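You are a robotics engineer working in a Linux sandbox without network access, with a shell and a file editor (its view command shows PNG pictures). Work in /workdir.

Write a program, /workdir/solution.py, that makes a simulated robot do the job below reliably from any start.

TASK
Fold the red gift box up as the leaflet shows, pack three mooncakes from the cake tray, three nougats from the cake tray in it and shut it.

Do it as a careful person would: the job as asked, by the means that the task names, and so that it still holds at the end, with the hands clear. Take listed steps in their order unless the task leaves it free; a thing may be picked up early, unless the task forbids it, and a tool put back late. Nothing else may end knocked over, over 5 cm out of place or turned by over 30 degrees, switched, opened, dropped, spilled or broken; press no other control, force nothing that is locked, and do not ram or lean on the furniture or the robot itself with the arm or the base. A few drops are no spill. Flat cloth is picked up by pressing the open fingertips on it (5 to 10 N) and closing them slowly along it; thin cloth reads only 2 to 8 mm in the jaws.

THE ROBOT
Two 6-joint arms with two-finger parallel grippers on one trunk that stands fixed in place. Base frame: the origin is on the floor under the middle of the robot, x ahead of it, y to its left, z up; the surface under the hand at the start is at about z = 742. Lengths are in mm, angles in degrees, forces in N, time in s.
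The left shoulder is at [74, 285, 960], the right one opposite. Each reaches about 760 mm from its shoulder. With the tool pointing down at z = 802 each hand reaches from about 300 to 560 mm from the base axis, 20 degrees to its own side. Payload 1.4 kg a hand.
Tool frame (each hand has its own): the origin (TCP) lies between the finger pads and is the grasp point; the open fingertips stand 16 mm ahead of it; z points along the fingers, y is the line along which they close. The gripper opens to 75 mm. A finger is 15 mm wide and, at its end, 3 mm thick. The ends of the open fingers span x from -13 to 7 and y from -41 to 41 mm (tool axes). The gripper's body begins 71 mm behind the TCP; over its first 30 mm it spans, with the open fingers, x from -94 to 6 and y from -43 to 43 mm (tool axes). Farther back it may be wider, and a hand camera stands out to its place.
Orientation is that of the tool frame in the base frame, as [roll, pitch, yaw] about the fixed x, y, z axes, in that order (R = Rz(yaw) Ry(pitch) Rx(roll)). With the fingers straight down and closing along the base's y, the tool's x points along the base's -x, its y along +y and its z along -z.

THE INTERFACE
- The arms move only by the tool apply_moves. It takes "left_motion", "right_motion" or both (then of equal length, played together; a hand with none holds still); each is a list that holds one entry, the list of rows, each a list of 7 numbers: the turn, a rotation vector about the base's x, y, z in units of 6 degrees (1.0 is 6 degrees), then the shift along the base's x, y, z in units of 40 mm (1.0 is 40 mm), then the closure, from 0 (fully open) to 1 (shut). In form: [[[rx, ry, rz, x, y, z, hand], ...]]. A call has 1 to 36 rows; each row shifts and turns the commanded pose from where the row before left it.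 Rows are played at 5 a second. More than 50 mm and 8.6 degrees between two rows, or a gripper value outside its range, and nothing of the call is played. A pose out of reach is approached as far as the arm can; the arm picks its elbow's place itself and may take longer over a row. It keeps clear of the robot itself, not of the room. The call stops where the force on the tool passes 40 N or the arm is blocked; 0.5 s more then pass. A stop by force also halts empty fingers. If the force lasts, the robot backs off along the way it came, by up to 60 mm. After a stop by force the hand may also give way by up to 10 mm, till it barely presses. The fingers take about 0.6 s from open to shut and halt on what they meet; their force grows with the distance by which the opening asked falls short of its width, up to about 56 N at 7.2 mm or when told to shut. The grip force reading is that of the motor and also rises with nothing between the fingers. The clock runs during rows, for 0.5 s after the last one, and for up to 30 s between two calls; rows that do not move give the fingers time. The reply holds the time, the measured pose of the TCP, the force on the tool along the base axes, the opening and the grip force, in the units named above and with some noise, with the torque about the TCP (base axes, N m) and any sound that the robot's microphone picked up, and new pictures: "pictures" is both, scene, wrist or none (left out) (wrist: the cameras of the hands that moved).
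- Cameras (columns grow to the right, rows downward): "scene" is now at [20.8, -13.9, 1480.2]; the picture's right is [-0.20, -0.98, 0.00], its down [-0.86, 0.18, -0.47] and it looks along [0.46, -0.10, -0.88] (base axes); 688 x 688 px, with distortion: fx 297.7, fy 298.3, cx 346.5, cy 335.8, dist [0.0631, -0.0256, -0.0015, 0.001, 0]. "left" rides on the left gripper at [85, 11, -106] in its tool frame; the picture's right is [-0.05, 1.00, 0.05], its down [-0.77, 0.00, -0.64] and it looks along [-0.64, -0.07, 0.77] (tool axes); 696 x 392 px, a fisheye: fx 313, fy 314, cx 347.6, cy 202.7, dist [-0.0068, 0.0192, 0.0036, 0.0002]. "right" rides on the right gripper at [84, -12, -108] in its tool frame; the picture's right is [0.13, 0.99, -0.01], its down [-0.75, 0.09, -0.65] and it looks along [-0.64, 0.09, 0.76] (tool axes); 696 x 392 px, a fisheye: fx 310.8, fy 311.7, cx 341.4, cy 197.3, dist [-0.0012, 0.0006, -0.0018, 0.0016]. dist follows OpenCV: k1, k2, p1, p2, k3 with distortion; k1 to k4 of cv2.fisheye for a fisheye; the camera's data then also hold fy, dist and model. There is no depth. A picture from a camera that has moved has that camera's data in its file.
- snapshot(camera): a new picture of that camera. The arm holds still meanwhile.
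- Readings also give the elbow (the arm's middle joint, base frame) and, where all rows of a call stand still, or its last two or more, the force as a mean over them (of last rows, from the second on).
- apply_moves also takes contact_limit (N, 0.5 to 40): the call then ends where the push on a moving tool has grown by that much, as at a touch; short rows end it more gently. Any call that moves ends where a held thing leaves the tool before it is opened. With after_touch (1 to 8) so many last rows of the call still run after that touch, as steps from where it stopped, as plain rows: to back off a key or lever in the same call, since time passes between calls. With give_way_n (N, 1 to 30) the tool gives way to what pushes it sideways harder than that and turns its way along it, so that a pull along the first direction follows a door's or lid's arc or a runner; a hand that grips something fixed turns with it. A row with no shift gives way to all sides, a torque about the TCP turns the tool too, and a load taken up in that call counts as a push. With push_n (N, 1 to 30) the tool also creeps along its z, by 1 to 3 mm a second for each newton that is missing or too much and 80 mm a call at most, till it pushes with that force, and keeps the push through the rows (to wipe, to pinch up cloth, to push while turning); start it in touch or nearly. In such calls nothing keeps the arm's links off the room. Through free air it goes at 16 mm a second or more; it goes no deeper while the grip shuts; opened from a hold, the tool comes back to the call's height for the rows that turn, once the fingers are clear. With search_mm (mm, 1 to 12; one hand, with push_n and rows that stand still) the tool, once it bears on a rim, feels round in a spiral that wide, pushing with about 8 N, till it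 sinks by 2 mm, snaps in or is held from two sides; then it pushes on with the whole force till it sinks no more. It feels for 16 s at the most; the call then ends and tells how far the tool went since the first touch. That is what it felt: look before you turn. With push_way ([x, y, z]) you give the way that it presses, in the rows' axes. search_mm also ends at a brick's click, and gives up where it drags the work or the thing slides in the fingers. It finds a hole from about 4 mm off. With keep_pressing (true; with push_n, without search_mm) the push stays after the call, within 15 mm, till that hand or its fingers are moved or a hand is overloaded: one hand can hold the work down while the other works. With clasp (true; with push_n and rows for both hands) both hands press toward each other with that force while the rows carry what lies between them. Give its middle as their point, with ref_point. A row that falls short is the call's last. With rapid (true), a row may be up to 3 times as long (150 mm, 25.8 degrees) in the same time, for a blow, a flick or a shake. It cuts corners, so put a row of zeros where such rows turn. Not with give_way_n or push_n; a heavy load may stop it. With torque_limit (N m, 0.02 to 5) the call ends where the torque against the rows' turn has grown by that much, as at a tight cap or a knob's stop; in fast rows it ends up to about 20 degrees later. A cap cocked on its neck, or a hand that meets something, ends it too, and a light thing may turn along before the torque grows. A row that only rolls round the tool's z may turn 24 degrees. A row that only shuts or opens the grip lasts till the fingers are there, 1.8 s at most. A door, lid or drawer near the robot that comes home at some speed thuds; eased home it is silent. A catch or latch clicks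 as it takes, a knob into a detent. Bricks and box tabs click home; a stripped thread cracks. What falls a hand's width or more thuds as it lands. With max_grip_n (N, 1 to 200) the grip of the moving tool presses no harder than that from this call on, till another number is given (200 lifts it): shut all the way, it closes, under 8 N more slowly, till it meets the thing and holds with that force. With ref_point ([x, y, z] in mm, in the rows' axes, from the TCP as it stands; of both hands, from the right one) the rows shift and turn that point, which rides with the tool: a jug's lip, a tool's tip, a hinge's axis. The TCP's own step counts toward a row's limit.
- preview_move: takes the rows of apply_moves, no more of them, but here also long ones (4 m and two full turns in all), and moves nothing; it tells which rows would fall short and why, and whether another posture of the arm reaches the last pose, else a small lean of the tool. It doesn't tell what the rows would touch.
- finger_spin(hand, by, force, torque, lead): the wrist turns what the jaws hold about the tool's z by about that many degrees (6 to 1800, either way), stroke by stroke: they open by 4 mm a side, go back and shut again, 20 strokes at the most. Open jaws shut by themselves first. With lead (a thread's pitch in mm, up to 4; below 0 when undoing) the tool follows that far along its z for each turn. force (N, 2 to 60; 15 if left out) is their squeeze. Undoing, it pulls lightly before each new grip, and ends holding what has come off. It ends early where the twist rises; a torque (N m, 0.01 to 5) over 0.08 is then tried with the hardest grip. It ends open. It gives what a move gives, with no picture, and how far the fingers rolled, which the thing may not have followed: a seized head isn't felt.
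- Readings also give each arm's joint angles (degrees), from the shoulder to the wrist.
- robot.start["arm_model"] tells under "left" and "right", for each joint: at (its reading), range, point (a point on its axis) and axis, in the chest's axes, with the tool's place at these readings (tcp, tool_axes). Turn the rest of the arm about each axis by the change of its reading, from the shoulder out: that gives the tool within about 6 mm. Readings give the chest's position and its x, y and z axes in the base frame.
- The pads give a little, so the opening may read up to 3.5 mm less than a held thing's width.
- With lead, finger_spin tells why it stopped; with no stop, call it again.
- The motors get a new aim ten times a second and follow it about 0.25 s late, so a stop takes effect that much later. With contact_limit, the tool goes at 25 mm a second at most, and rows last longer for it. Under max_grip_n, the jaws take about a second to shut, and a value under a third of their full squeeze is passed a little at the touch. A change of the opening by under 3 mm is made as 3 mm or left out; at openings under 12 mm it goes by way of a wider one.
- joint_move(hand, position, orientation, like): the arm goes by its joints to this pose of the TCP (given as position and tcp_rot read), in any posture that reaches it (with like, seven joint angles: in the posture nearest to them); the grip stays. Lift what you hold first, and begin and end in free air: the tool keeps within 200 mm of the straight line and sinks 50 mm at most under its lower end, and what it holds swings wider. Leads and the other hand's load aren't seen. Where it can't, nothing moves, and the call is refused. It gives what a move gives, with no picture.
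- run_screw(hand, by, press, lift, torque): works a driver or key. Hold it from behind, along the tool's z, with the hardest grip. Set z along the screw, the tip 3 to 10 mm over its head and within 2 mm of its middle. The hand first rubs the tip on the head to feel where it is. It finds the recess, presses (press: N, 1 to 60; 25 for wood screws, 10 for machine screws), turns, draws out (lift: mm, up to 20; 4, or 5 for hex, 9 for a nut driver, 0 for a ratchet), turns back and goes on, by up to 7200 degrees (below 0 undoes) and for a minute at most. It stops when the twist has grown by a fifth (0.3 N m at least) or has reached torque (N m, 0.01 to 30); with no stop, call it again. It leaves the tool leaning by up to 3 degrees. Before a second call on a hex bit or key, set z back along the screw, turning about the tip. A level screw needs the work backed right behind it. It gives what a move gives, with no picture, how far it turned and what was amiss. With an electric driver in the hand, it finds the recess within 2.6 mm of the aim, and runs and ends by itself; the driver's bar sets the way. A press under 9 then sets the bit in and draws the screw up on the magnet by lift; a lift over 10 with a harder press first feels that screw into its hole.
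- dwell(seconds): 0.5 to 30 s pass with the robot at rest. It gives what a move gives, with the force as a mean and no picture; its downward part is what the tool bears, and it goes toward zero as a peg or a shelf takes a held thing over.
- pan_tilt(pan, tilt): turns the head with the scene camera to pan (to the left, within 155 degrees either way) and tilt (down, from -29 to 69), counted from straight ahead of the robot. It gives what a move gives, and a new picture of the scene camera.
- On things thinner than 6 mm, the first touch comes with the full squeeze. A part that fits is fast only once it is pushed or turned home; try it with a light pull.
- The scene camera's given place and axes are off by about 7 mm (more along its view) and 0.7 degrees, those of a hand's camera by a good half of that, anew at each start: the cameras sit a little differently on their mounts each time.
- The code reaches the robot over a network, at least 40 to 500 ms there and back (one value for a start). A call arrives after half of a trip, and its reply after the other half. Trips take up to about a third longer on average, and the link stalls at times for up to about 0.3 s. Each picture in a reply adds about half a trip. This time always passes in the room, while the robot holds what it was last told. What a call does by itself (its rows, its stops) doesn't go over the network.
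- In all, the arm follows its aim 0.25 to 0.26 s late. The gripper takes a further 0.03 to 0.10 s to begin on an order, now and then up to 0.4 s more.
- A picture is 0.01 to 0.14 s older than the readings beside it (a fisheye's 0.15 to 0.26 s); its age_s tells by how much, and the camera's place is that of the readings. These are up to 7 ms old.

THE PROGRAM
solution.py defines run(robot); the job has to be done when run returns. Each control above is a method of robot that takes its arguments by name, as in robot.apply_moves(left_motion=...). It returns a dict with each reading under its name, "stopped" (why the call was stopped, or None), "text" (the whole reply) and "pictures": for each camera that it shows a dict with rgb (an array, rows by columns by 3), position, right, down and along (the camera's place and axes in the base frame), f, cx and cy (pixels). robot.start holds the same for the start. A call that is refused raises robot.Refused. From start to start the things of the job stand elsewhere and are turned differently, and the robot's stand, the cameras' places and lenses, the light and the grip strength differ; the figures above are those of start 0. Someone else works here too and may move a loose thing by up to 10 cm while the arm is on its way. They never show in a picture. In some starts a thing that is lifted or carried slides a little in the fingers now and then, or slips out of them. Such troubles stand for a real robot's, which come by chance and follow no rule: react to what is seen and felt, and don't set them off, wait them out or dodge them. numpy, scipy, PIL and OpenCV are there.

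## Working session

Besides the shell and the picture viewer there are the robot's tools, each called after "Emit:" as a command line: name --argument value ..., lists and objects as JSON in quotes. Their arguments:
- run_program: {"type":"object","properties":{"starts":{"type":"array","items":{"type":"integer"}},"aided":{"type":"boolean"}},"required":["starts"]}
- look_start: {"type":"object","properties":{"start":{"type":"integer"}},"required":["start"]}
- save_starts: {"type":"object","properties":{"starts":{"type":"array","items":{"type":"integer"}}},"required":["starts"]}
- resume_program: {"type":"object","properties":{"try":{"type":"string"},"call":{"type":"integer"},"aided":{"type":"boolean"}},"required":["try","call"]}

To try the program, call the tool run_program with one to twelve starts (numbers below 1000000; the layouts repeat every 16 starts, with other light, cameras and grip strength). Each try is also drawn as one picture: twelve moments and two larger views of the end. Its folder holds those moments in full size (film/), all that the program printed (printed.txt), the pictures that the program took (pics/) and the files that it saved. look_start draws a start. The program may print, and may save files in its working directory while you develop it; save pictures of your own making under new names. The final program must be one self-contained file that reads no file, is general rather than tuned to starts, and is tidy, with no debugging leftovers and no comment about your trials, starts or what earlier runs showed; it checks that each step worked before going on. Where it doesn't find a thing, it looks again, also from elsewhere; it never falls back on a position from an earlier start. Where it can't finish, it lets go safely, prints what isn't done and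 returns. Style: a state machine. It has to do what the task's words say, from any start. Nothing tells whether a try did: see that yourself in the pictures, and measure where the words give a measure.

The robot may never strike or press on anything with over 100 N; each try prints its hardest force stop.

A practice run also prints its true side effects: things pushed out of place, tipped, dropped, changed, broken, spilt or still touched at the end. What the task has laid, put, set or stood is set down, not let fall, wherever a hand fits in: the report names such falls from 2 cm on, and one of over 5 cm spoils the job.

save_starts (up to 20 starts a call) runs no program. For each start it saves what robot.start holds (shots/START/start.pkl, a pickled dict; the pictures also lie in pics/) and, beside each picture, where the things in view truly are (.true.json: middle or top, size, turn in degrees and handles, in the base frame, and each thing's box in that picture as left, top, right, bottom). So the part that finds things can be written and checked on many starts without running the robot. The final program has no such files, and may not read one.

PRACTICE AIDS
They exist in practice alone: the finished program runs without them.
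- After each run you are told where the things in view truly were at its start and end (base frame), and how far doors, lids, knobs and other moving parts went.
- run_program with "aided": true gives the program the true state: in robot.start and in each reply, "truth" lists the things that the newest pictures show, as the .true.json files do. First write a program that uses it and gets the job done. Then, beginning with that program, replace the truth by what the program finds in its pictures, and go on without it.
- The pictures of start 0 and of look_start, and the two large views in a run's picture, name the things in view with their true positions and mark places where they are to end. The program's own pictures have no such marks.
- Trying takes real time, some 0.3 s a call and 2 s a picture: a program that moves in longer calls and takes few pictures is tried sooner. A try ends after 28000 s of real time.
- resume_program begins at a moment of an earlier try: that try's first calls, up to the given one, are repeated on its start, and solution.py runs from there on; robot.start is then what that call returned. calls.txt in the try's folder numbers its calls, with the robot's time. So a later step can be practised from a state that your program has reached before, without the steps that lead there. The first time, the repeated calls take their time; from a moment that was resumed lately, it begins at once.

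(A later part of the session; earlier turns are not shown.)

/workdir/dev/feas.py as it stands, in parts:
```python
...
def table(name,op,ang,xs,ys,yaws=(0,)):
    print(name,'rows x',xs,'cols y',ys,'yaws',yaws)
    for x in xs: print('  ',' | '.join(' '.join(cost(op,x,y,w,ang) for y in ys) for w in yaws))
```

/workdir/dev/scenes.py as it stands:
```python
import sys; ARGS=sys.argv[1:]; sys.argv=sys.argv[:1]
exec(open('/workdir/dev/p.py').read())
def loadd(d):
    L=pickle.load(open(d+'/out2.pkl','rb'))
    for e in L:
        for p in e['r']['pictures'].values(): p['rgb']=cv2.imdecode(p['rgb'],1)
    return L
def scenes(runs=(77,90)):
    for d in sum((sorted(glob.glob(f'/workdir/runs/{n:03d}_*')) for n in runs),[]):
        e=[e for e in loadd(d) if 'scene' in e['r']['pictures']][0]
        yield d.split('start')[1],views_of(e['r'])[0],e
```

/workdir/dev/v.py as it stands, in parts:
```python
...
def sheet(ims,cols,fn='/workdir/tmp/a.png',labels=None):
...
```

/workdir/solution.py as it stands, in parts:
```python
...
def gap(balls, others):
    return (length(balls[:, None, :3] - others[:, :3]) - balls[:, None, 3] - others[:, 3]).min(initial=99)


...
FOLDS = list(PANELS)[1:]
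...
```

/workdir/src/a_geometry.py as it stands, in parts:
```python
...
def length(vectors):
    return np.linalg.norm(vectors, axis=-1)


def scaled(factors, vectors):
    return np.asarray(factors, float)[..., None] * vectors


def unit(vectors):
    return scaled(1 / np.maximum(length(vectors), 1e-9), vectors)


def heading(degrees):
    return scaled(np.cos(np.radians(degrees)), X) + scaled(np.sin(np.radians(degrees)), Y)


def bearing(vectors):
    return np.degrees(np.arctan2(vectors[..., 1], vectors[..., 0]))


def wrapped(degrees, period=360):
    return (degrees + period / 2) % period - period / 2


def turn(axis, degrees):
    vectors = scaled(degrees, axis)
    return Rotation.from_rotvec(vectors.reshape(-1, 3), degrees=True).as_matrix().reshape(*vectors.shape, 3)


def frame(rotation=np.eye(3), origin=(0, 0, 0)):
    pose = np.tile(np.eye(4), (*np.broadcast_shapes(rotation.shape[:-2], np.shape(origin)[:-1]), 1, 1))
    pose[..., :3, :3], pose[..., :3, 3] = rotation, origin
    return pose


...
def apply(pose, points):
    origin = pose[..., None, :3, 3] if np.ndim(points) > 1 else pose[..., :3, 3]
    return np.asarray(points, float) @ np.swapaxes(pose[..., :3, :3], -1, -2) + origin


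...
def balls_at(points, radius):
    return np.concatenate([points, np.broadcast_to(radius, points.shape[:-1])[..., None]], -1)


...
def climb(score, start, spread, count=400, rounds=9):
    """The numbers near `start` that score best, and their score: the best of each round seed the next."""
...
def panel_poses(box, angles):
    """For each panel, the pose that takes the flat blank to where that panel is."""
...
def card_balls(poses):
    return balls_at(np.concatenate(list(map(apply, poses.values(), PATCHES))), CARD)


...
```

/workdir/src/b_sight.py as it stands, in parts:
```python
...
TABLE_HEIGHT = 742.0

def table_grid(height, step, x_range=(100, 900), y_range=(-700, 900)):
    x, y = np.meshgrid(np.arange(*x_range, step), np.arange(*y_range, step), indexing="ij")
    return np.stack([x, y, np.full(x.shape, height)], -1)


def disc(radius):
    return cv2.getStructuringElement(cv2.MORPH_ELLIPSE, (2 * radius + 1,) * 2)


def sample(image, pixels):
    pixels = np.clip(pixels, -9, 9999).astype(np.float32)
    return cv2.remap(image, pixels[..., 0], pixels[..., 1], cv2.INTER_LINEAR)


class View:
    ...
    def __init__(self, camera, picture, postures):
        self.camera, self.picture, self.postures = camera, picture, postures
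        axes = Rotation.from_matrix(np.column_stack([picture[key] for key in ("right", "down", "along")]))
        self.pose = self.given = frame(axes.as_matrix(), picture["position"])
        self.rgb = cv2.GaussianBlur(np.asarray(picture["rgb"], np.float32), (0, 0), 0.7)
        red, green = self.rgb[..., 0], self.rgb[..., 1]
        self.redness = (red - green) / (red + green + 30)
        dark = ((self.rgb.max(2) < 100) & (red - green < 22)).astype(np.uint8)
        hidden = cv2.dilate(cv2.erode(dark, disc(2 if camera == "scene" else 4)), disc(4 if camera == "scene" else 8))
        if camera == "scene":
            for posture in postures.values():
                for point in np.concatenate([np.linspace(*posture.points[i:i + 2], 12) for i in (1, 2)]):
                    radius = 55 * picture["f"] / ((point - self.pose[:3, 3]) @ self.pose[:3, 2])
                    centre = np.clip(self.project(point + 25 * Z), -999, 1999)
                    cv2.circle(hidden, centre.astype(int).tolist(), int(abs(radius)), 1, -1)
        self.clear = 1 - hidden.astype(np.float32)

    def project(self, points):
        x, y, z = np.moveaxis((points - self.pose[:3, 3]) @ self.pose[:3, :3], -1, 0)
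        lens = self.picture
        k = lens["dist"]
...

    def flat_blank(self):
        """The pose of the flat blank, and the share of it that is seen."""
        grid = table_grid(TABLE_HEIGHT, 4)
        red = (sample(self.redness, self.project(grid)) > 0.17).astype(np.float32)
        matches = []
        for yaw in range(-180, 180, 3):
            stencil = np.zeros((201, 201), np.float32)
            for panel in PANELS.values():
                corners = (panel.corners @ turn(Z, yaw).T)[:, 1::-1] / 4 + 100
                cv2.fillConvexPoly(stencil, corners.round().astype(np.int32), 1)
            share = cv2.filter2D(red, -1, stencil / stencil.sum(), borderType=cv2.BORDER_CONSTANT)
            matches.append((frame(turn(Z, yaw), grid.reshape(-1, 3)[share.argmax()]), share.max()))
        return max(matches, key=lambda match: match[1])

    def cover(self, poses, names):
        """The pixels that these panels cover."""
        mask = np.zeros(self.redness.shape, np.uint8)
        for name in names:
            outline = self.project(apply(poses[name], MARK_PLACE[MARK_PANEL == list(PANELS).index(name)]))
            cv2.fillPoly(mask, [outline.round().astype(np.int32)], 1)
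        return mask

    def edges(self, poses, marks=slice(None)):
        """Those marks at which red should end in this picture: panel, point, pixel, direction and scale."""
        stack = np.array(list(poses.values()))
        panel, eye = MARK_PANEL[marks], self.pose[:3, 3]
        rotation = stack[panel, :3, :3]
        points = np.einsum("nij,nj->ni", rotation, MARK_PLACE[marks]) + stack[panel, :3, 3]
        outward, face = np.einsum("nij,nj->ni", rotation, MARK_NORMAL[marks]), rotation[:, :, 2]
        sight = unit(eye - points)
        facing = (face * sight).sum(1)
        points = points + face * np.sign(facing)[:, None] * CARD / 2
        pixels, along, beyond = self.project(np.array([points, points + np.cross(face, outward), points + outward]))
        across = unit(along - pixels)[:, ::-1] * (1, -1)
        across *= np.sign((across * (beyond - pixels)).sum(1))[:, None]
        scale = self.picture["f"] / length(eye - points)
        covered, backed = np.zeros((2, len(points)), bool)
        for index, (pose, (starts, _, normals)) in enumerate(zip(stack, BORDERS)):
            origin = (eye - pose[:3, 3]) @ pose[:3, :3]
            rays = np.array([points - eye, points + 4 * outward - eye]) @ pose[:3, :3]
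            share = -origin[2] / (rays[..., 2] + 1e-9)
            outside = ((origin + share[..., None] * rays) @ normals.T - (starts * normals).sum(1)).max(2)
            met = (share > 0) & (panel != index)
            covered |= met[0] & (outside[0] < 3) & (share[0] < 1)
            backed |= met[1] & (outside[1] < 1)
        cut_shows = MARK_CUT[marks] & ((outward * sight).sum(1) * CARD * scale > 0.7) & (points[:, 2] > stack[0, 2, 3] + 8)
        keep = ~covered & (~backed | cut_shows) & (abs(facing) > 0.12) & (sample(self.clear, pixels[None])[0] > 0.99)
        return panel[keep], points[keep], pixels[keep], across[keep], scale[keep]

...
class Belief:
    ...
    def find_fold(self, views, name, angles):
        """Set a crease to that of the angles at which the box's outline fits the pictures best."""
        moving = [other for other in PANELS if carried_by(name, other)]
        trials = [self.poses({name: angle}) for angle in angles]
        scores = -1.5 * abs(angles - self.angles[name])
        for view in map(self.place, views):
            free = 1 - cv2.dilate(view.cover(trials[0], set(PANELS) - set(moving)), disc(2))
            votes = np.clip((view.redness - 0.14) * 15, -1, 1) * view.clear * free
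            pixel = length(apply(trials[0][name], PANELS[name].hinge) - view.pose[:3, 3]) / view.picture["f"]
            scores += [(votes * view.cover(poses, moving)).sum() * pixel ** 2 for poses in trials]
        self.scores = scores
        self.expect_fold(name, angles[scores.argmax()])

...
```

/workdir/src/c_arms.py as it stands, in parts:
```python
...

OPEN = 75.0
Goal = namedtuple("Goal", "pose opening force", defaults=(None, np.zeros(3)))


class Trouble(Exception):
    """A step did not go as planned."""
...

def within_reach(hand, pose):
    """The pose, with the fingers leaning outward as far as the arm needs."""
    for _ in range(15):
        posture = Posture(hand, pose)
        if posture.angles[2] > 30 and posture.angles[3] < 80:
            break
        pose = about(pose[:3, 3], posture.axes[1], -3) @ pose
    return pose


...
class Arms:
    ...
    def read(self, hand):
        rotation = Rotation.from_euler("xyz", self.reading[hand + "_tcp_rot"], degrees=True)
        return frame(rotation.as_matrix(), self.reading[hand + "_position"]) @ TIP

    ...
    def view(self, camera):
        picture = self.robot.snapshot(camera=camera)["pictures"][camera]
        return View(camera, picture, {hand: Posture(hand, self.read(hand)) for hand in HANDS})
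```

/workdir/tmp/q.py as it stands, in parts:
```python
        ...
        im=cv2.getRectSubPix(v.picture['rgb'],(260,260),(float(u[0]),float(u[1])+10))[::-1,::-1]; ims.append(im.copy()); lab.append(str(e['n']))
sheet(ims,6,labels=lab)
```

View /workdir/tmp/a.png

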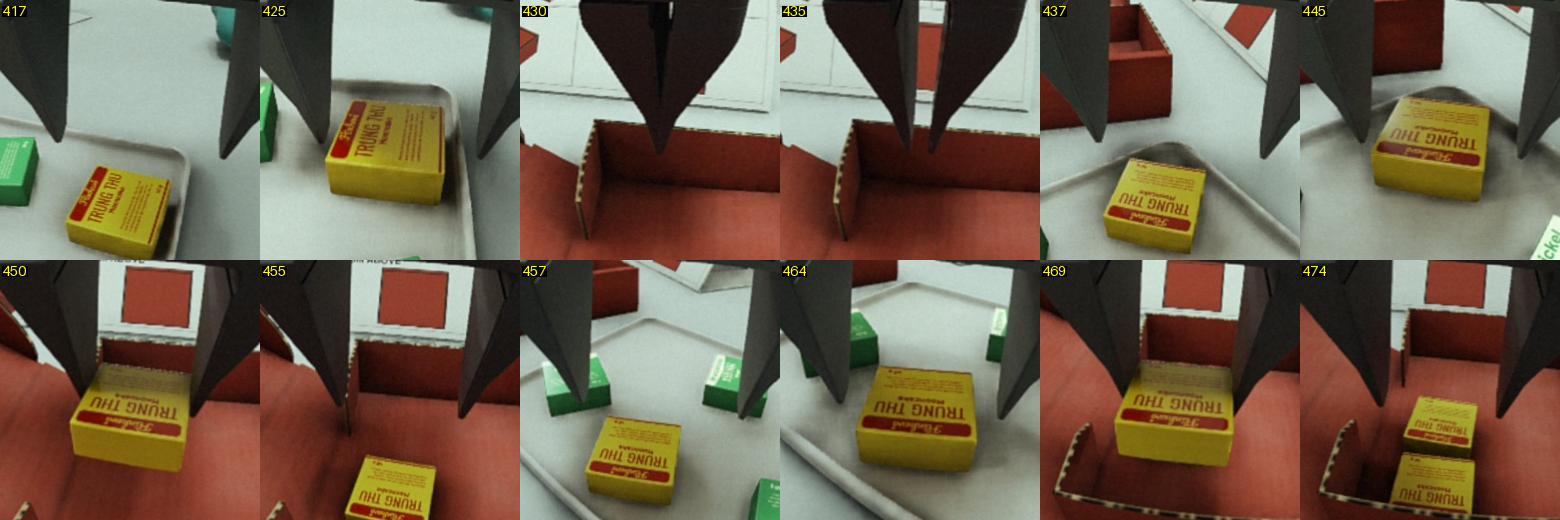

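```bash
cd /workdir && python - <<'E'
s=open('src/b_sight.py').read()
s=s.replace('''        self.rgb = cv2.GaussianBlur(np.asarray(picture["rgb"], np.float32), (0, 0), 0.7)
''','''        rgb = cv2.GaussianBlur(np.asarray(picture["rgb"], np.float32), (0, 0), 0.7)
        white = np.median(np.r_[rgb[rgb.min(2) > np.maximum(0.7 * rgb.max(2), 90)], [(128, 128, 128)]], 0)
        self.rgb = rgb * np.float32(white.mean() / white)
''')
s=s.replace('''def sample(image, pixels):
    pixels = np.clip(pixels, -9, 9999).astype(np.float32)
    return cv2.remap(image, pixels[..., 0], pixels[..., 1], cv2.INTER_LINEAR)
''','''def sample(image, pixels):
    """The values of an image at these pixels; zero outside it."""
    rows = np.clip(pixels, -9, 9999).astype(np.float32).reshape(len(pixels), -1, 2)
    return cv2.remap(np.float32(image), rows, None, cv2.INTER_LINEAR).reshape(pixels.shape[:-1] + image.shape[2:])
''').replace("sample(self.clear, pixels[None])[0]","sample(self.clear, pixels)")
s=s.replace('''int(abs(radius)), 1, -1)
        self.clear = 1 - hidden.astype(np.float32)
''','''int(abs(radius)), 1, -1)
            deck = [(x, y, DECK_TOP) for x in (0, DECK_FRONT + 25) for y in (-450, 0, 450)]
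            cv2.fillConvexPoly(hidden, cv2.convexHull(self.project(np.array(deck)).astype(np.int32)), 1)
        self.clear = 1 - hidden.astype(np.float32)
        self.card = np.clip((self.redness - 0.16) * 15, -1, 1) * self.clear
''')
a=s.index('    def flat_blank(self):'); b=s.index('    def cover(self')
s=s[:a]+'''    def find_card(self, angles, box):
        """The pose at which card that is folded so covers the most red; `box` stands unless another is clearly better."""
        points = card_balls(panel_poses(np.eye(4), angles))[:, :3]
        points = points + 0.03 * (points.mean(0) - points)
        grid = table_grid(box[2, 3], 5)
        middle = grid.reshape(-1, 3)[cv2.GaussianBlur(sample(self.card, self.project(grid)), (0, 0), 20).argmax()]

        def pose(trials):
            return frame(turn(Z, trials[..., 3]), trials[..., :3]) @ frame(origin=points.mean(0) * (-1, -1, 0))

        def score(poses):
            return sample(self.card, self.project(apply(poses, points))).mean(-1)

        matches = [(box, score(box) + 0.12)]
        for yaw in range(0, 360, 90):
            best, match = climb(lambda trials: score(pose(trials)), np.r_[middle, yaw], (80, 80, 0, 50), 160, 7)
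            matches.append((pose(best), match - 0.001 * abs(wrapped(best[3] - bearing(box[:, 0]), 360))))
        return max(matches, key=lambda match: match[1])[0]

'''+s[b:]
s=s.replace("votes = np.clip((view.redness - 0.14) * 15, -1, 1) * view.clear * free","votes = view.card * free").replace("        self.scores = scores\n","")
s=s.replace("def table_grid(height, step, x_range=(100, 900), y_range=(-700, 900)):\n    x, y = np.meshgrid(np.arange(*x_range, step), np.arange(*y_range, step), indexing=\"ij\")","def table_grid(height, step):\n    x, y = np.meshgrid(np.arange(100, 950, step), np.arange(-700, 900, step), indexing=\"ij\")")
open('src/b_sight.py','w').write(s)
s=open('src/c_arms.py').read()
a=s.index('OPEN = 75.0'); b=s.index('def within_reach')
s=s[:a]+'Goal = namedtuple("Goal", "pose opening force", defaults=(None, np.zeros(3)))\n\n\n'+s[b:]
open('src/c_arms.py','w').write(s)
E
cat > src/bb_things.py <<'E'

# ---------------------------------------------------------------- cakes, tray and table

KINDS = ("mooncake", "nougat")
CAKE_SIZE, CAKE_SHAPE = 47.0, np.array([1, 1, 0.43])
TRAY_FLOOR, TRAY_RIM = 4.0, 12.0
Cake = namedtuple("Cake", "kind foot yaw size match")
Tray = namedtuple("Tray", "pose size match")
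Table = namedtuple("Table", "normals offsets")


def make_wrapper():
    """Points on a cake of size one, with their normals and areas; the band on its top counts against its colour."""
    def scatter(count):
        return [((index + 0.5) / count - 0.5, (index * 0.618034 + 0.5 / count) % 1 - 0.5) for index in range(count)]

    patches = [((x, y, 1), Z, (-0.3 if 0.24 < x < 0.47 and abs(y) < 0.45 else 1) / 144) for x, y in scatter(144)]
    for normal in (X, Y, -X, -Y):
        patches += [(normal / 2 + x * np.cross(normal, Z) + (y + 0.5) * Z, normal, CAKE_SHAPE[2] / 55) for x, y in scatter(55)]
    return [np.array(column, float) for column in zip(*patches)]


WRAPPER_PLACE, WRAPPER_NORMAL, WRAPPER_AREA = make_wrapper()
RIM_NORMAL = np.repeat([X, Y, -X, -Y], 17, 0)
RIM_PLACE = RIM_NORMAL / 2 + scaled(np.tile(np.linspace(-0.42, 0.42, 17), 4), np.cross(Z, RIM_NORMAL))


def cake_colour(view, kind):
    """For each pixel, from 1 where it has the colour of this kind of cake to -1 where it has not."""
    red, green, blue = np.moveaxis(view.rgb, -1, 0)
    if kind == "mooncake":
        colour = (np.minimum(red, green) - blue) / (np.maximum(red, green) + 20) - 0.3
    else:
        colour = 1.8 * (green - np.maximum(red, blue)) / (green + 20) - 0.22
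    return np.float32(np.clip(colour * 10, -1, 1) * np.maximum(view.clear, colour > 0))


def fit_cake(view, guess, spread):
    """The cake near a guess that fits a picture best."""
    colour, sight = cake_colour(view, guess.kind), unit(view.pose[:3, 3] - guess.foot)

    def score(trials):
        turns, sizes = np.swapaxes(turn(Z, trials[:, 3]), 1, 2), trials[:, 4]
        points = trials[:, None, :3] + sizes[:, None, None] * (WRAPPER_PLACE * CAKE_SHAPE) @ turns
        shown = np.maximum(WRAPPER_NORMAL @ turns @ sight, 0) * WRAPPER_AREA
        return np.average(sample(colour, view.project(points)), 1, abs(shown) + 1e-9) * 0 + dot(sample(colour, view.project(points)), shown) * (sizes / CAKE_SIZE) ** 2

    best, match = climb(score, np.r_[guess.foot, 0, CAKE_SIZE], (spread, spread, 0, 180, 7))
    return Cake(guess.kind, best[:3], *best[3:], match)


def find_cakes(view, floor):
    """The cakes that a picture shows, best first: patches of their colour that are as large as a cake and no larger."""
    grid, cakes = table_grid(floor, 4), []
    for kind in KINDS:
        patch = np.float32(sample(cake_colour(view, kind), view.project(grid + 17 * Z)) > 0)
        fill = cv2.blur(patch, (9, 9)) * (cv2.dilate(cv2.blur(patch, (25, 25)), disc(25)) < 0.7) * (grid[..., 0] < 750)
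        while fill.max() > 0.45:
            place = grid.reshape(-1, 3)[fill.argmax()]
            cakes.append(fit_cake(view, Cake(kind, place, 0, CAKE_SIZE, 0), 12))
            fill[length(grid - cakes[-1].foot) < 42] = 0
    return sorted((cake for cake in cakes if cake.match > 0.2), key=lambda cake: -cake.match)


def cake_balls(cakes):
    corners = np.array(list(product((-0.36, 0, 0.36), (-0.36, 0, 0.36), (0.25,))))
    return balls_at(np.reshape([cake.foot + cake.size * corners @ turn(Z, -cake.yaw) for cake in cakes], (-1, 3)), 8)


def fit_tray(view, middle, spread):
    """The tray near a point of the table: its rim is a thin line, darker than what lies on both sides."""
    grey = np.log(view.rgb.mean(2) + 10)

    def tray(trials, match=0):
        return Tray(frame(turn(Z, trials[..., 3]), trials[..., :3]), trials[..., 4:], match)

    def score(trials):
        pose, size, _ = tray(trials)
        inner, rim, outer = (sample(grey, view.project(apply(pose, RIM_PLACE * size[:, None] + out * RIM_NORMAL + 6 * Z)))
                             for out in (-11, -2, 7))
        return np.clip(np.minimum(inner, outer) - rim, -0.01, 0.12).mean(1) / 0.12

    fits = [climb(score, np.r_[middle, yaw, 190, 268, 0], (spread, spread, 0, 12, 22, 26, 0)) for yaw in range(0, 180, 20)]
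    return tray(*max(fits, key=lambda fit: fit[1]))


def rim_balls(tray):
    return balls_at(apply(tray.pose, RIM_PLACE * tray.size - 3 * RIM_NORMAL + 7 * Z), 5)


def find_table(view, points):
    """The right and the front edge of the table on which these points lie. An edge may hide behind the deck."""
    def score(normals, offsets, places):
        line = scaled(offsets, normals)[:, None] + scaled(places, np.cross(Z, normals)[:, None]) + points[0, 2] * Z
        pixels = view.project(line + scaled([[[5], [13], [21]], [[-5], [-13], [-21]]], normals)[..., None, :])
        pixels = np.moveaxis(pixels, 2, 0)
        step = length(np.diff(np.median(sample(view.rgb, pixels), 2), axis=1))[:, 0]
        return ((np.minimum(step, 14 + 0.1 * step) - 9) * (sample(view.card, pixels).max((1, 2)) < -0.5)).mean(1)

    def right_score(trials):
        normals = heading(trials[:, 0])
        return score(normals, (normals @ points.T).min(1) - trials[:, 1], -np.arange(330, 900, 15))

    (yaw, beyond), _ = climb(right_score, np.array([90, 330]), (30, 290))
    normals = heading(np.array([yaw, yaw - 90]))
    right, front = (normals @ points.T).min(1) - (beyond, 20)
    fronts = np.arange(front, 0, -2)
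    scores = score(np.tile(normals[1], (len(fronts), 1)), fronts, right + np.arange(20, 1300, 15))
    return Table(normals, np.array([right, fronts[scores.argmax()]]))


def inset(table, points):
    """How far points lie inside the table's edges."""
    return (points @ table.normals.T - table.offsets).min(-1)


def find_clutter(view, height, known):
    """Balls that cover what else stands on the table: coloured things, and the leaflet with its two large red pictures."""
    grid = table_grid(height, 5)
    pixels = view.project(grid)
    rgb, apart = sample(view.rgb, pixels), gap(balls_at(grid[:, :, None], 0), known) > 30
    cold = (rgb[..., 1] > 1.4 * rgb[..., 0] + 10) & apart
    balls = [balls_at(grid[::5, ::5][cv2.erode(np.uint8(cold), disc(3))[::5, ::5] > 0] + 20 * Z, 35)]
    pictures = cv2.morphologyEx(np.uint8((sample(view.redness, pixels) > 0.25) & apart), cv2.MORPH_OPEN, disc(4))
    count, labels = cv2.connectedComponents(pictures)
    middles = sorted((grid[labels == label].mean(0) for label in range(1, count)), key=lambda middle: middle[0])[:2]
    if len(middles) == 2:
        along = unit(np.subtract(*sorted(middles, key=lambda middle: -middle[1])))
        foot = frame(turn(Z, bearing(along) - 90), np.mean(middles, 0))
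        balls.append(balls_at(apply(foot, [(0.3 * z - 55, y, z) for y in range(-192, 193, 32) for z in range(0, 260, 40)]), 30))
    return np.concatenate(balls)

E
cat > tmp/c3.py <<'E'
exec(open('/workdir/dev/scenes.py').read())
import time
ims=[];lab=[]
for k,v,e in scenes():
    t=time.time(); T=e['T']; b=T['red gift box']; z=b['centre'][2]-1.5; flat=dict.fromkeys(FOLDS,0)
    box=v.find_card(flat,frame(turn(Z,90),(0,0,z+1.5))); t1=time.time()
    cakes=find_cakes(v,z+4); t2=time.time(); feet=np.array([c.foot for c in cakes])
    tray=fit_tray(v,feet.mean(0)-4*Z,30); t3=time.time()
    tab=find_table(v,np.r_[[box[:3,3]],feet]); t4=time.time()
    card=card_balls(panel_poses(box,flat)); cl=find_clutter(v,z,np.r_[card,cake_balls(cakes)]); t5=time.time()
    tt=T.get('cake tray')
    print(k,box[:2,3]-b['centre'][:2],'%.0f'%wrapped(bearing(box[:,0])-b['yaw']),len(cakes),'%.2f'%cakes[-1].match,'tray',tray.pose[:2,3]-feet.mean(0)[:2],'%.2f'%tray.match,(tray.pose[:2,3]-tt['centre'][:2],tray.size[:2]-tt['size'][:2],round(wrapped(bearing(tray.pose[:,0])-tt['yaw'],180))) if tt else '',np.diff([t,t1,t2,t3,t4,t5]))
    x,y=np.meshgrid(np.arange(1000,100,-3),np.arange(750,-750,-3),indexing='ij'); im=np.clip(sample(v.rgb,v.project(np.stack([x,y,0*x+z],-1))),0,255).astype(np.uint8)
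    P=lambda p:(int((750-p[1])/3),int((1000-p[0])/3))
    for q in np.r_[card[::2],cake_balls(cakes),rim_balls(tray)]: cv2.circle(im,P(q),1,(0,0,255),-1)
    for q in cl[cl[:,2]<z+30]: cv2.circle(im,P(q),int(q[3]/3),(0,0,255),1)
    im[(abs(inset(tab,np.stack([x,y,0*x],-1)))<1.5)&((x+y)%30<15)]=(0,0,255)
    ims.append(im); lab.append(k)
sheet(ims,3,labels=lab)
E
sed -i 's/np.average(sample(colour, view.project(points)), 1, abs(shown) + 1e-9) \* 0 + //' src/bb_things.py; python tmp/c3.py | sed 's/array//g'
```

```text
12 [12.8  3.3] 0 4 0.38 tray [-29.4   3.8] 0.43 (([ 11. , -34.8]), ([-24.2, -26.9]), 1) [0.1 0.5 0.4 0.1 0.5]
3 [ 8.2 -3.7] 0 6 0.49 tray [ 2.3 -2. ] 0.56  [0.1 0.5 0.4 0.1 0.3]
4 [14.2 29.3] -0 7 0.56 tray [-21.6   3.3] 0.51  [0.1 0.5 0.4 0.1 0.4]
7 [-1.6  0.3] 0 6 0.74 tray [-14.3  -1. ] 0.74 (([-8.5,  1. ]), ([5., 6.]), 0) [0.1 0.5 0.4 0.1 0.1]
17 [ 12.1 -12.7] -1 6 0.63 tray [-0. -1.] 0.70  [0.1 0.5 0.4 0.1 0.3]
18 [ 8.1 -6.4] 0 6 0.64 tray [-9.4 13.8] 0.56 (([-0.4,  4.9]), ([-8. ,  5.4]), 1) [0.1 0.4 0.4 0.1 0.4]
21 [ 3.6 -2.6] 0 6 0.35 tray [  6.7 -17.8] 0.43  [0.1 0.4 0.4 0.1 0.2]
24 [16.5  4. ] -1 6 0.67 tray [-16.9   0.6] 0.76  [0.1 0.5 0.4 0.1 0.4]
25 [ 0.9 -0.9] -0 5 0.20 tray [-16.5 -28.6] 0.65 (([  0.2, -26.1]), ([-30. ,   3.5]), 0) [0.1 0.5 0.4 0.1 0.4]
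26 [-2.4 -4.5] 0 6 0.35 tray [-9.6  2.6] 0.65 (([-11. ,  -2.5]), ([18. , -7.8]), 0) [0.1 0.5 0.4 0.1 0.1]
30 [ 3.4 10.6] 1 6 0.78 tray [-5.8 13.4] 0.57 (([-5.3,  8.5]), ([ 15. , -11.9]), 0) [0.1 0.5 0.4 0.1 0.4]
31 [-5.5 -4.7] 0 6 0.64 tray [-3.8 11.6] 0.58 (([-7.6,  8.7]), ([0.3, 2.6]), 0) [0.1 0.5 0.4 0.1 0.4]
```

View /workdir/tmp/a.png

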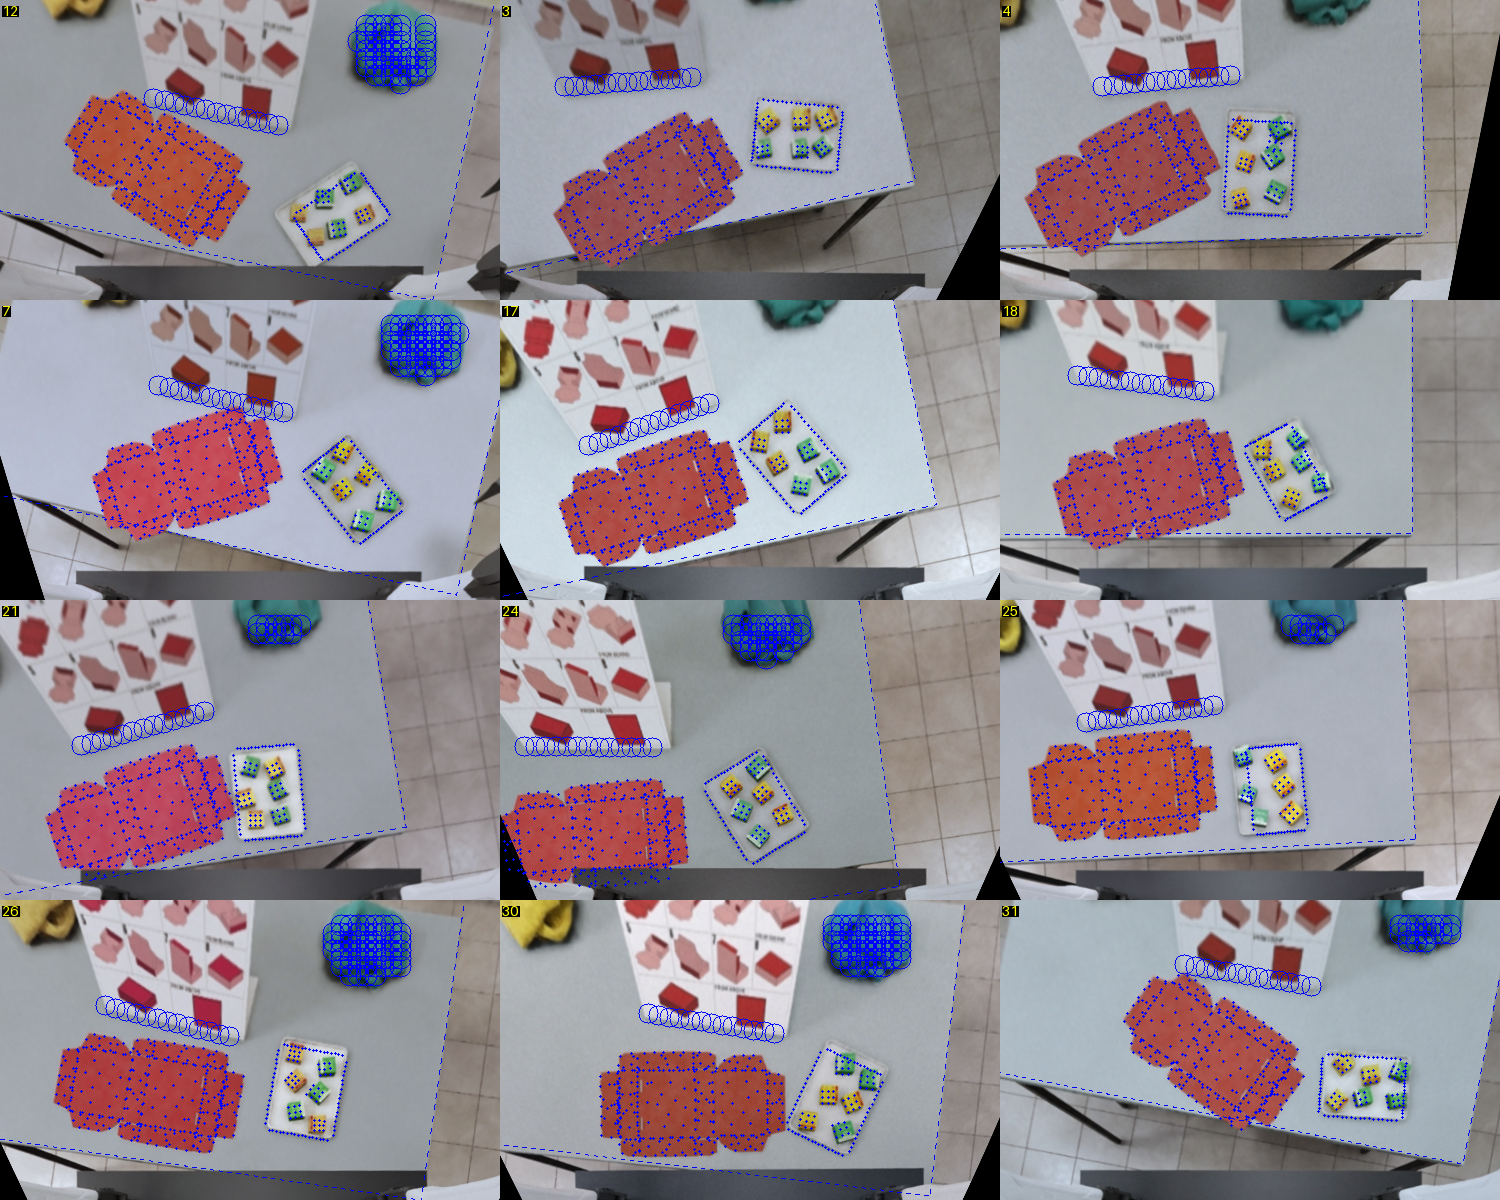

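```bash
cd /workdir && python - <<'E'
s=open('src/b_sight.py').read()
s=s.replace('''        white = np.median(np.r_[rgb[rgb.min(2) > np.maximum(0.7 * rgb.max(2), 90)], [(128, 128, 128)]], 0)
''','''        table = sample(rgb, self.project(table_grid(TABLE_HEIGHT, 10)[20:60, 25:130]))
        white = np.median(np.r_[table[table.min(2) > np.maximum(0.68 * table.max(2), 90)], [(128, 128, 128)] * 20], 0)
''')
open('src/b_sight.py','w').write(s)
s=open('src/bb_things.py').read()
a=s.index('def cake_colour'); b=s.index('def cake_balls')
s=s[:a]+'''def cake_colour(view, kind):
    """How strongly each pixel has the colour of this kind of cake: yellow for mooncakes, green for nougats."""
    red, green, blue = np.moveaxis(view.rgb, -1, 0)
    if kind == "mooncake":
        return (np.minimum(red, green) - blue - np.maximum(0.7 * red - green, 0)) / (np.maximum(red, green) + 20)
    return (1.5 * green - red - 0.5 * blue) / (green + 20) * (green > 1.12 * red)


def fit_cake(view, guess, spread, sizes=7):
    """The cake near a guess that fits a picture best."""
    colour, sight = cake_colour(view, guess.kind), unit(view.pose[:3, 3] - guess.foot)
    around = guess.foot + WRAPPER_PLACE * (guess.size * CAKE_SHAPE + (spread, spread, 0))
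    full = max(np.percentile(sample(colour, view.project(around)), 93), 0.25)
    votes = np.clip(6 * colour / full - 2.7, -1, 1) * np.maximum(view.clear, colour > full / 2)

    def score(trials):
        turns, sizes = turn(Z, -trials[:, 3]), trials[:, 4]
        points = trials[:, None, :3] + sizes[:, None, None] * (WRAPPER_PLACE * CAKE_SHAPE) @ turns
        shown = np.maximum(WRAPPER_NORMAL @ turns @ sight, 0) * WRAPPER_AREA
        return dot(sample(votes, view.project(points)), shown) * (sizes / guess.size) ** 2

    best, match = climb(score, np.r_[guess.foot, 0, guess.size], (spread, spread, 0, 200, sizes))
    return Cake(guess.kind, best[:3], *best[3:], match)


def find_cakes(view, floor):
    """The cakes that a picture shows, best first: patches of their colour that are as large as a cake and no larger."""
    grid, cakes = table_grid(floor, 4), []
    for kind in KINDS:
        patch = np.float32(sample(cake_colour(view, kind), view.project(grid + 17 * Z)) > 0.17)
        fill = cv2.blur(patch, (9, 9)) * (cv2.dilate(cv2.blur(patch, (31, 31)), disc(35)) < 0.8) * (grid[..., 0] < 750)
        while fill.max() > 0.45:
            place = grid.reshape(-1, 3)[fill.argmax()]
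            cake = fit_cake(view, Cake(kind, place, 0, CAKE_SIZE, 0), 12)
            cakes += [cake] * int(cake.match > 0.3 and all(length(cake.foot - known.foot) > 36 for known in cakes))
            fill[length(grid - cake.foot) < 40] = 0
    return sorted(cakes, key=lambda cake: -cake.match)


'''+s[b:]
a=s.index('def fit_tray'); b=s.index('def rim_balls')
s=s[:a]+'''def fit_tray(view, middle, cakes, spread):
    """The tray near a point of the table: its rim is a thin dark line around the cakes."""
    grey, free = np.log(view.rgb.mean(2) + 10), np.uint8(view.card < -0.5)
    corners = cake_balls(cakes)[:, :3]
    for pixel in view.project(corners):
        cv2.circle(free, pixel.round().astype(int).tolist(), 4, 0, -1)

    def tray(trials, match=0):
        return Tray(frame(turn(Z, trials[..., 3]), trials[..., :3]), trials[..., 4:], match)

    def score(trials):
        pose, size, _ = tray(trials)
        pixels = view.project(np.array([apply(pose, RIM_PLACE * size[:, None] + out * RIM_NORMAL + 6 * Z) for out in (-2, -11, 7)]))
        shades = sample(grey, pixels)
        line = np.clip(shades[1:] - shades[0], -0.04, 0.1).mean(0) * sample(free, pixels).min(0)
        outside = (abs(apply(np.linalg.inv(pose), corners)) - size[:, None] / 2)[..., :2].max((1, 2), initial=-8) + 8
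        return 10 * line.mean(1) - 0.03 * outside

    fits = [climb(score, np.r_[middle, yaw, 190, 268, 0], (spread, spread, 0, 12, 22, 26, 0)) for yaw in range(0, 180, 20)]
    return tray(*max(fits, key=lambda fit: fit[1]))


'''+s[b:]
s=s.replace("(0.3 * z - 55, y, z) for y in range(-192, 193, 32)","(0.3 * z - 45, y, z) for y in range(-200, 193, 32)")
open('src/bb_things.py','w').write(s)
s=open('tmp/c3.py').read()
s=s.replace("ims.append(im)","c=P(tray.pose[:3,3]); ims.append(cv2.resize(cv2.getRectSubPix(im,(130,130),c),None,fx=2,fy=2))").replace("sheet(ims,3","sheet(ims,6").replace("cv2.circle(im,P(q),1,","cv2.circle(im,P(q),0,")
open('tmp/c3.py','w').write(s)
E
python tmp/c3.py | sed 's/array//g' | cut -c1-110
```

```text
Traceback (most recent call last):
  File "/workdir/tmp/c3.py", line 8, in <module>
    tray=fit_tray(v,feet.mean(0)-4*Z,30); t3=time.time()
TypeError: fit_tray() missing 1 required positional argument: 'spread'
```

View /workdir/tmp/a.png

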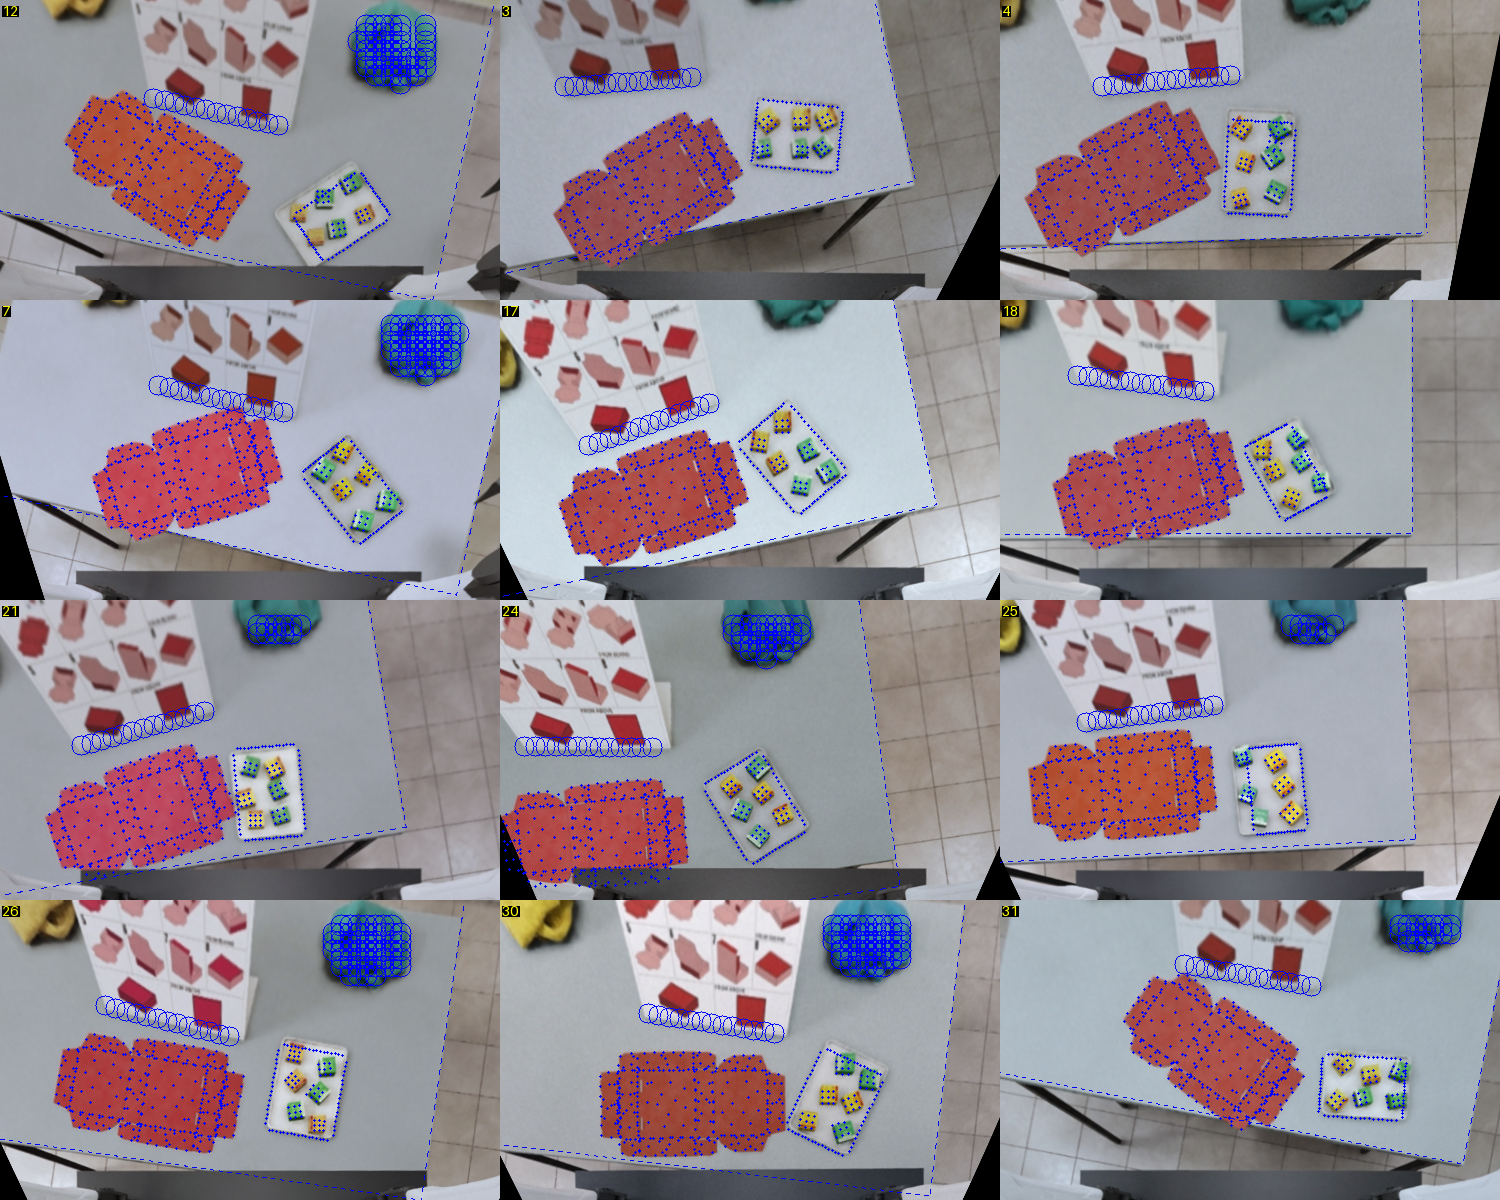

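```bash
cd /workdir && sed -i 's/fit_tray(v,feet.mean(0)-4\*Z,30)/fit_tray(v,feet.mean(0)-4*Z,cakes,30)/' tmp/c3.py && rm -f tmp/a.png && python tmp/c3.py | sed 's/array//g' | cut -c1-110
```

```text
Traceback (most recent call last):
  File "/workdir/tmp/c3.py", line 8, in <module>
    tray=fit_tray(v,feet.mean(0)-4*Z,cakes,30); t3=time.time()
  File "/workdir/src/bb_things.py", line 90, in fit_tray
    fits = [climb(score, np.r_[middle, yaw, 190, 268, 0], (spread, spread, 0, 12, 22, 26, 0)) for yaw in range(0, 180, 20)]
            ~~~~~^^^^^^^^^^^^^^^^^^^^^^^^^^^^^^^^^^^^^^^^^^^^^^^^^^^^^^^^^^^^^^^^^^^^^^^^^^^^
  File "/workdir/src/a_geometry.py", line 107, in climb
    scores = score(trials)
  File "/workdir/src/bb_things.py", line 85, in score
    shades = sample(grey, pixels)
  File "/workdir/src/b_sight.py", line 18, in sample
    return cv2.remap(np.float32(image), rows, None, cv2.INTER_LINEAR).reshape(pixels.shape[:-1] + image.shape[2:])
           ~~~~~~~~~^^^^^^^^^^^^^^^^^^^^^^^^^^^^^^^^^^^^^^^^^^^^^^^^^
cv2.error: OpenCV(4.12.0) /io/opencv/modules/imgproc/src/imgwarp.cpp:1713: error: (-215:Assertion failed) dst.cols < SHRT_MAX && dst.rows < SHRT_MAX && src.cols < SHRT_MAX && src.rows < SHRT_MAX in function 'remap'
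```

View /workdir/tmp/a.png

```text
The path /workdir/tmp/a.png does not exist. Please provide a valid path.
```

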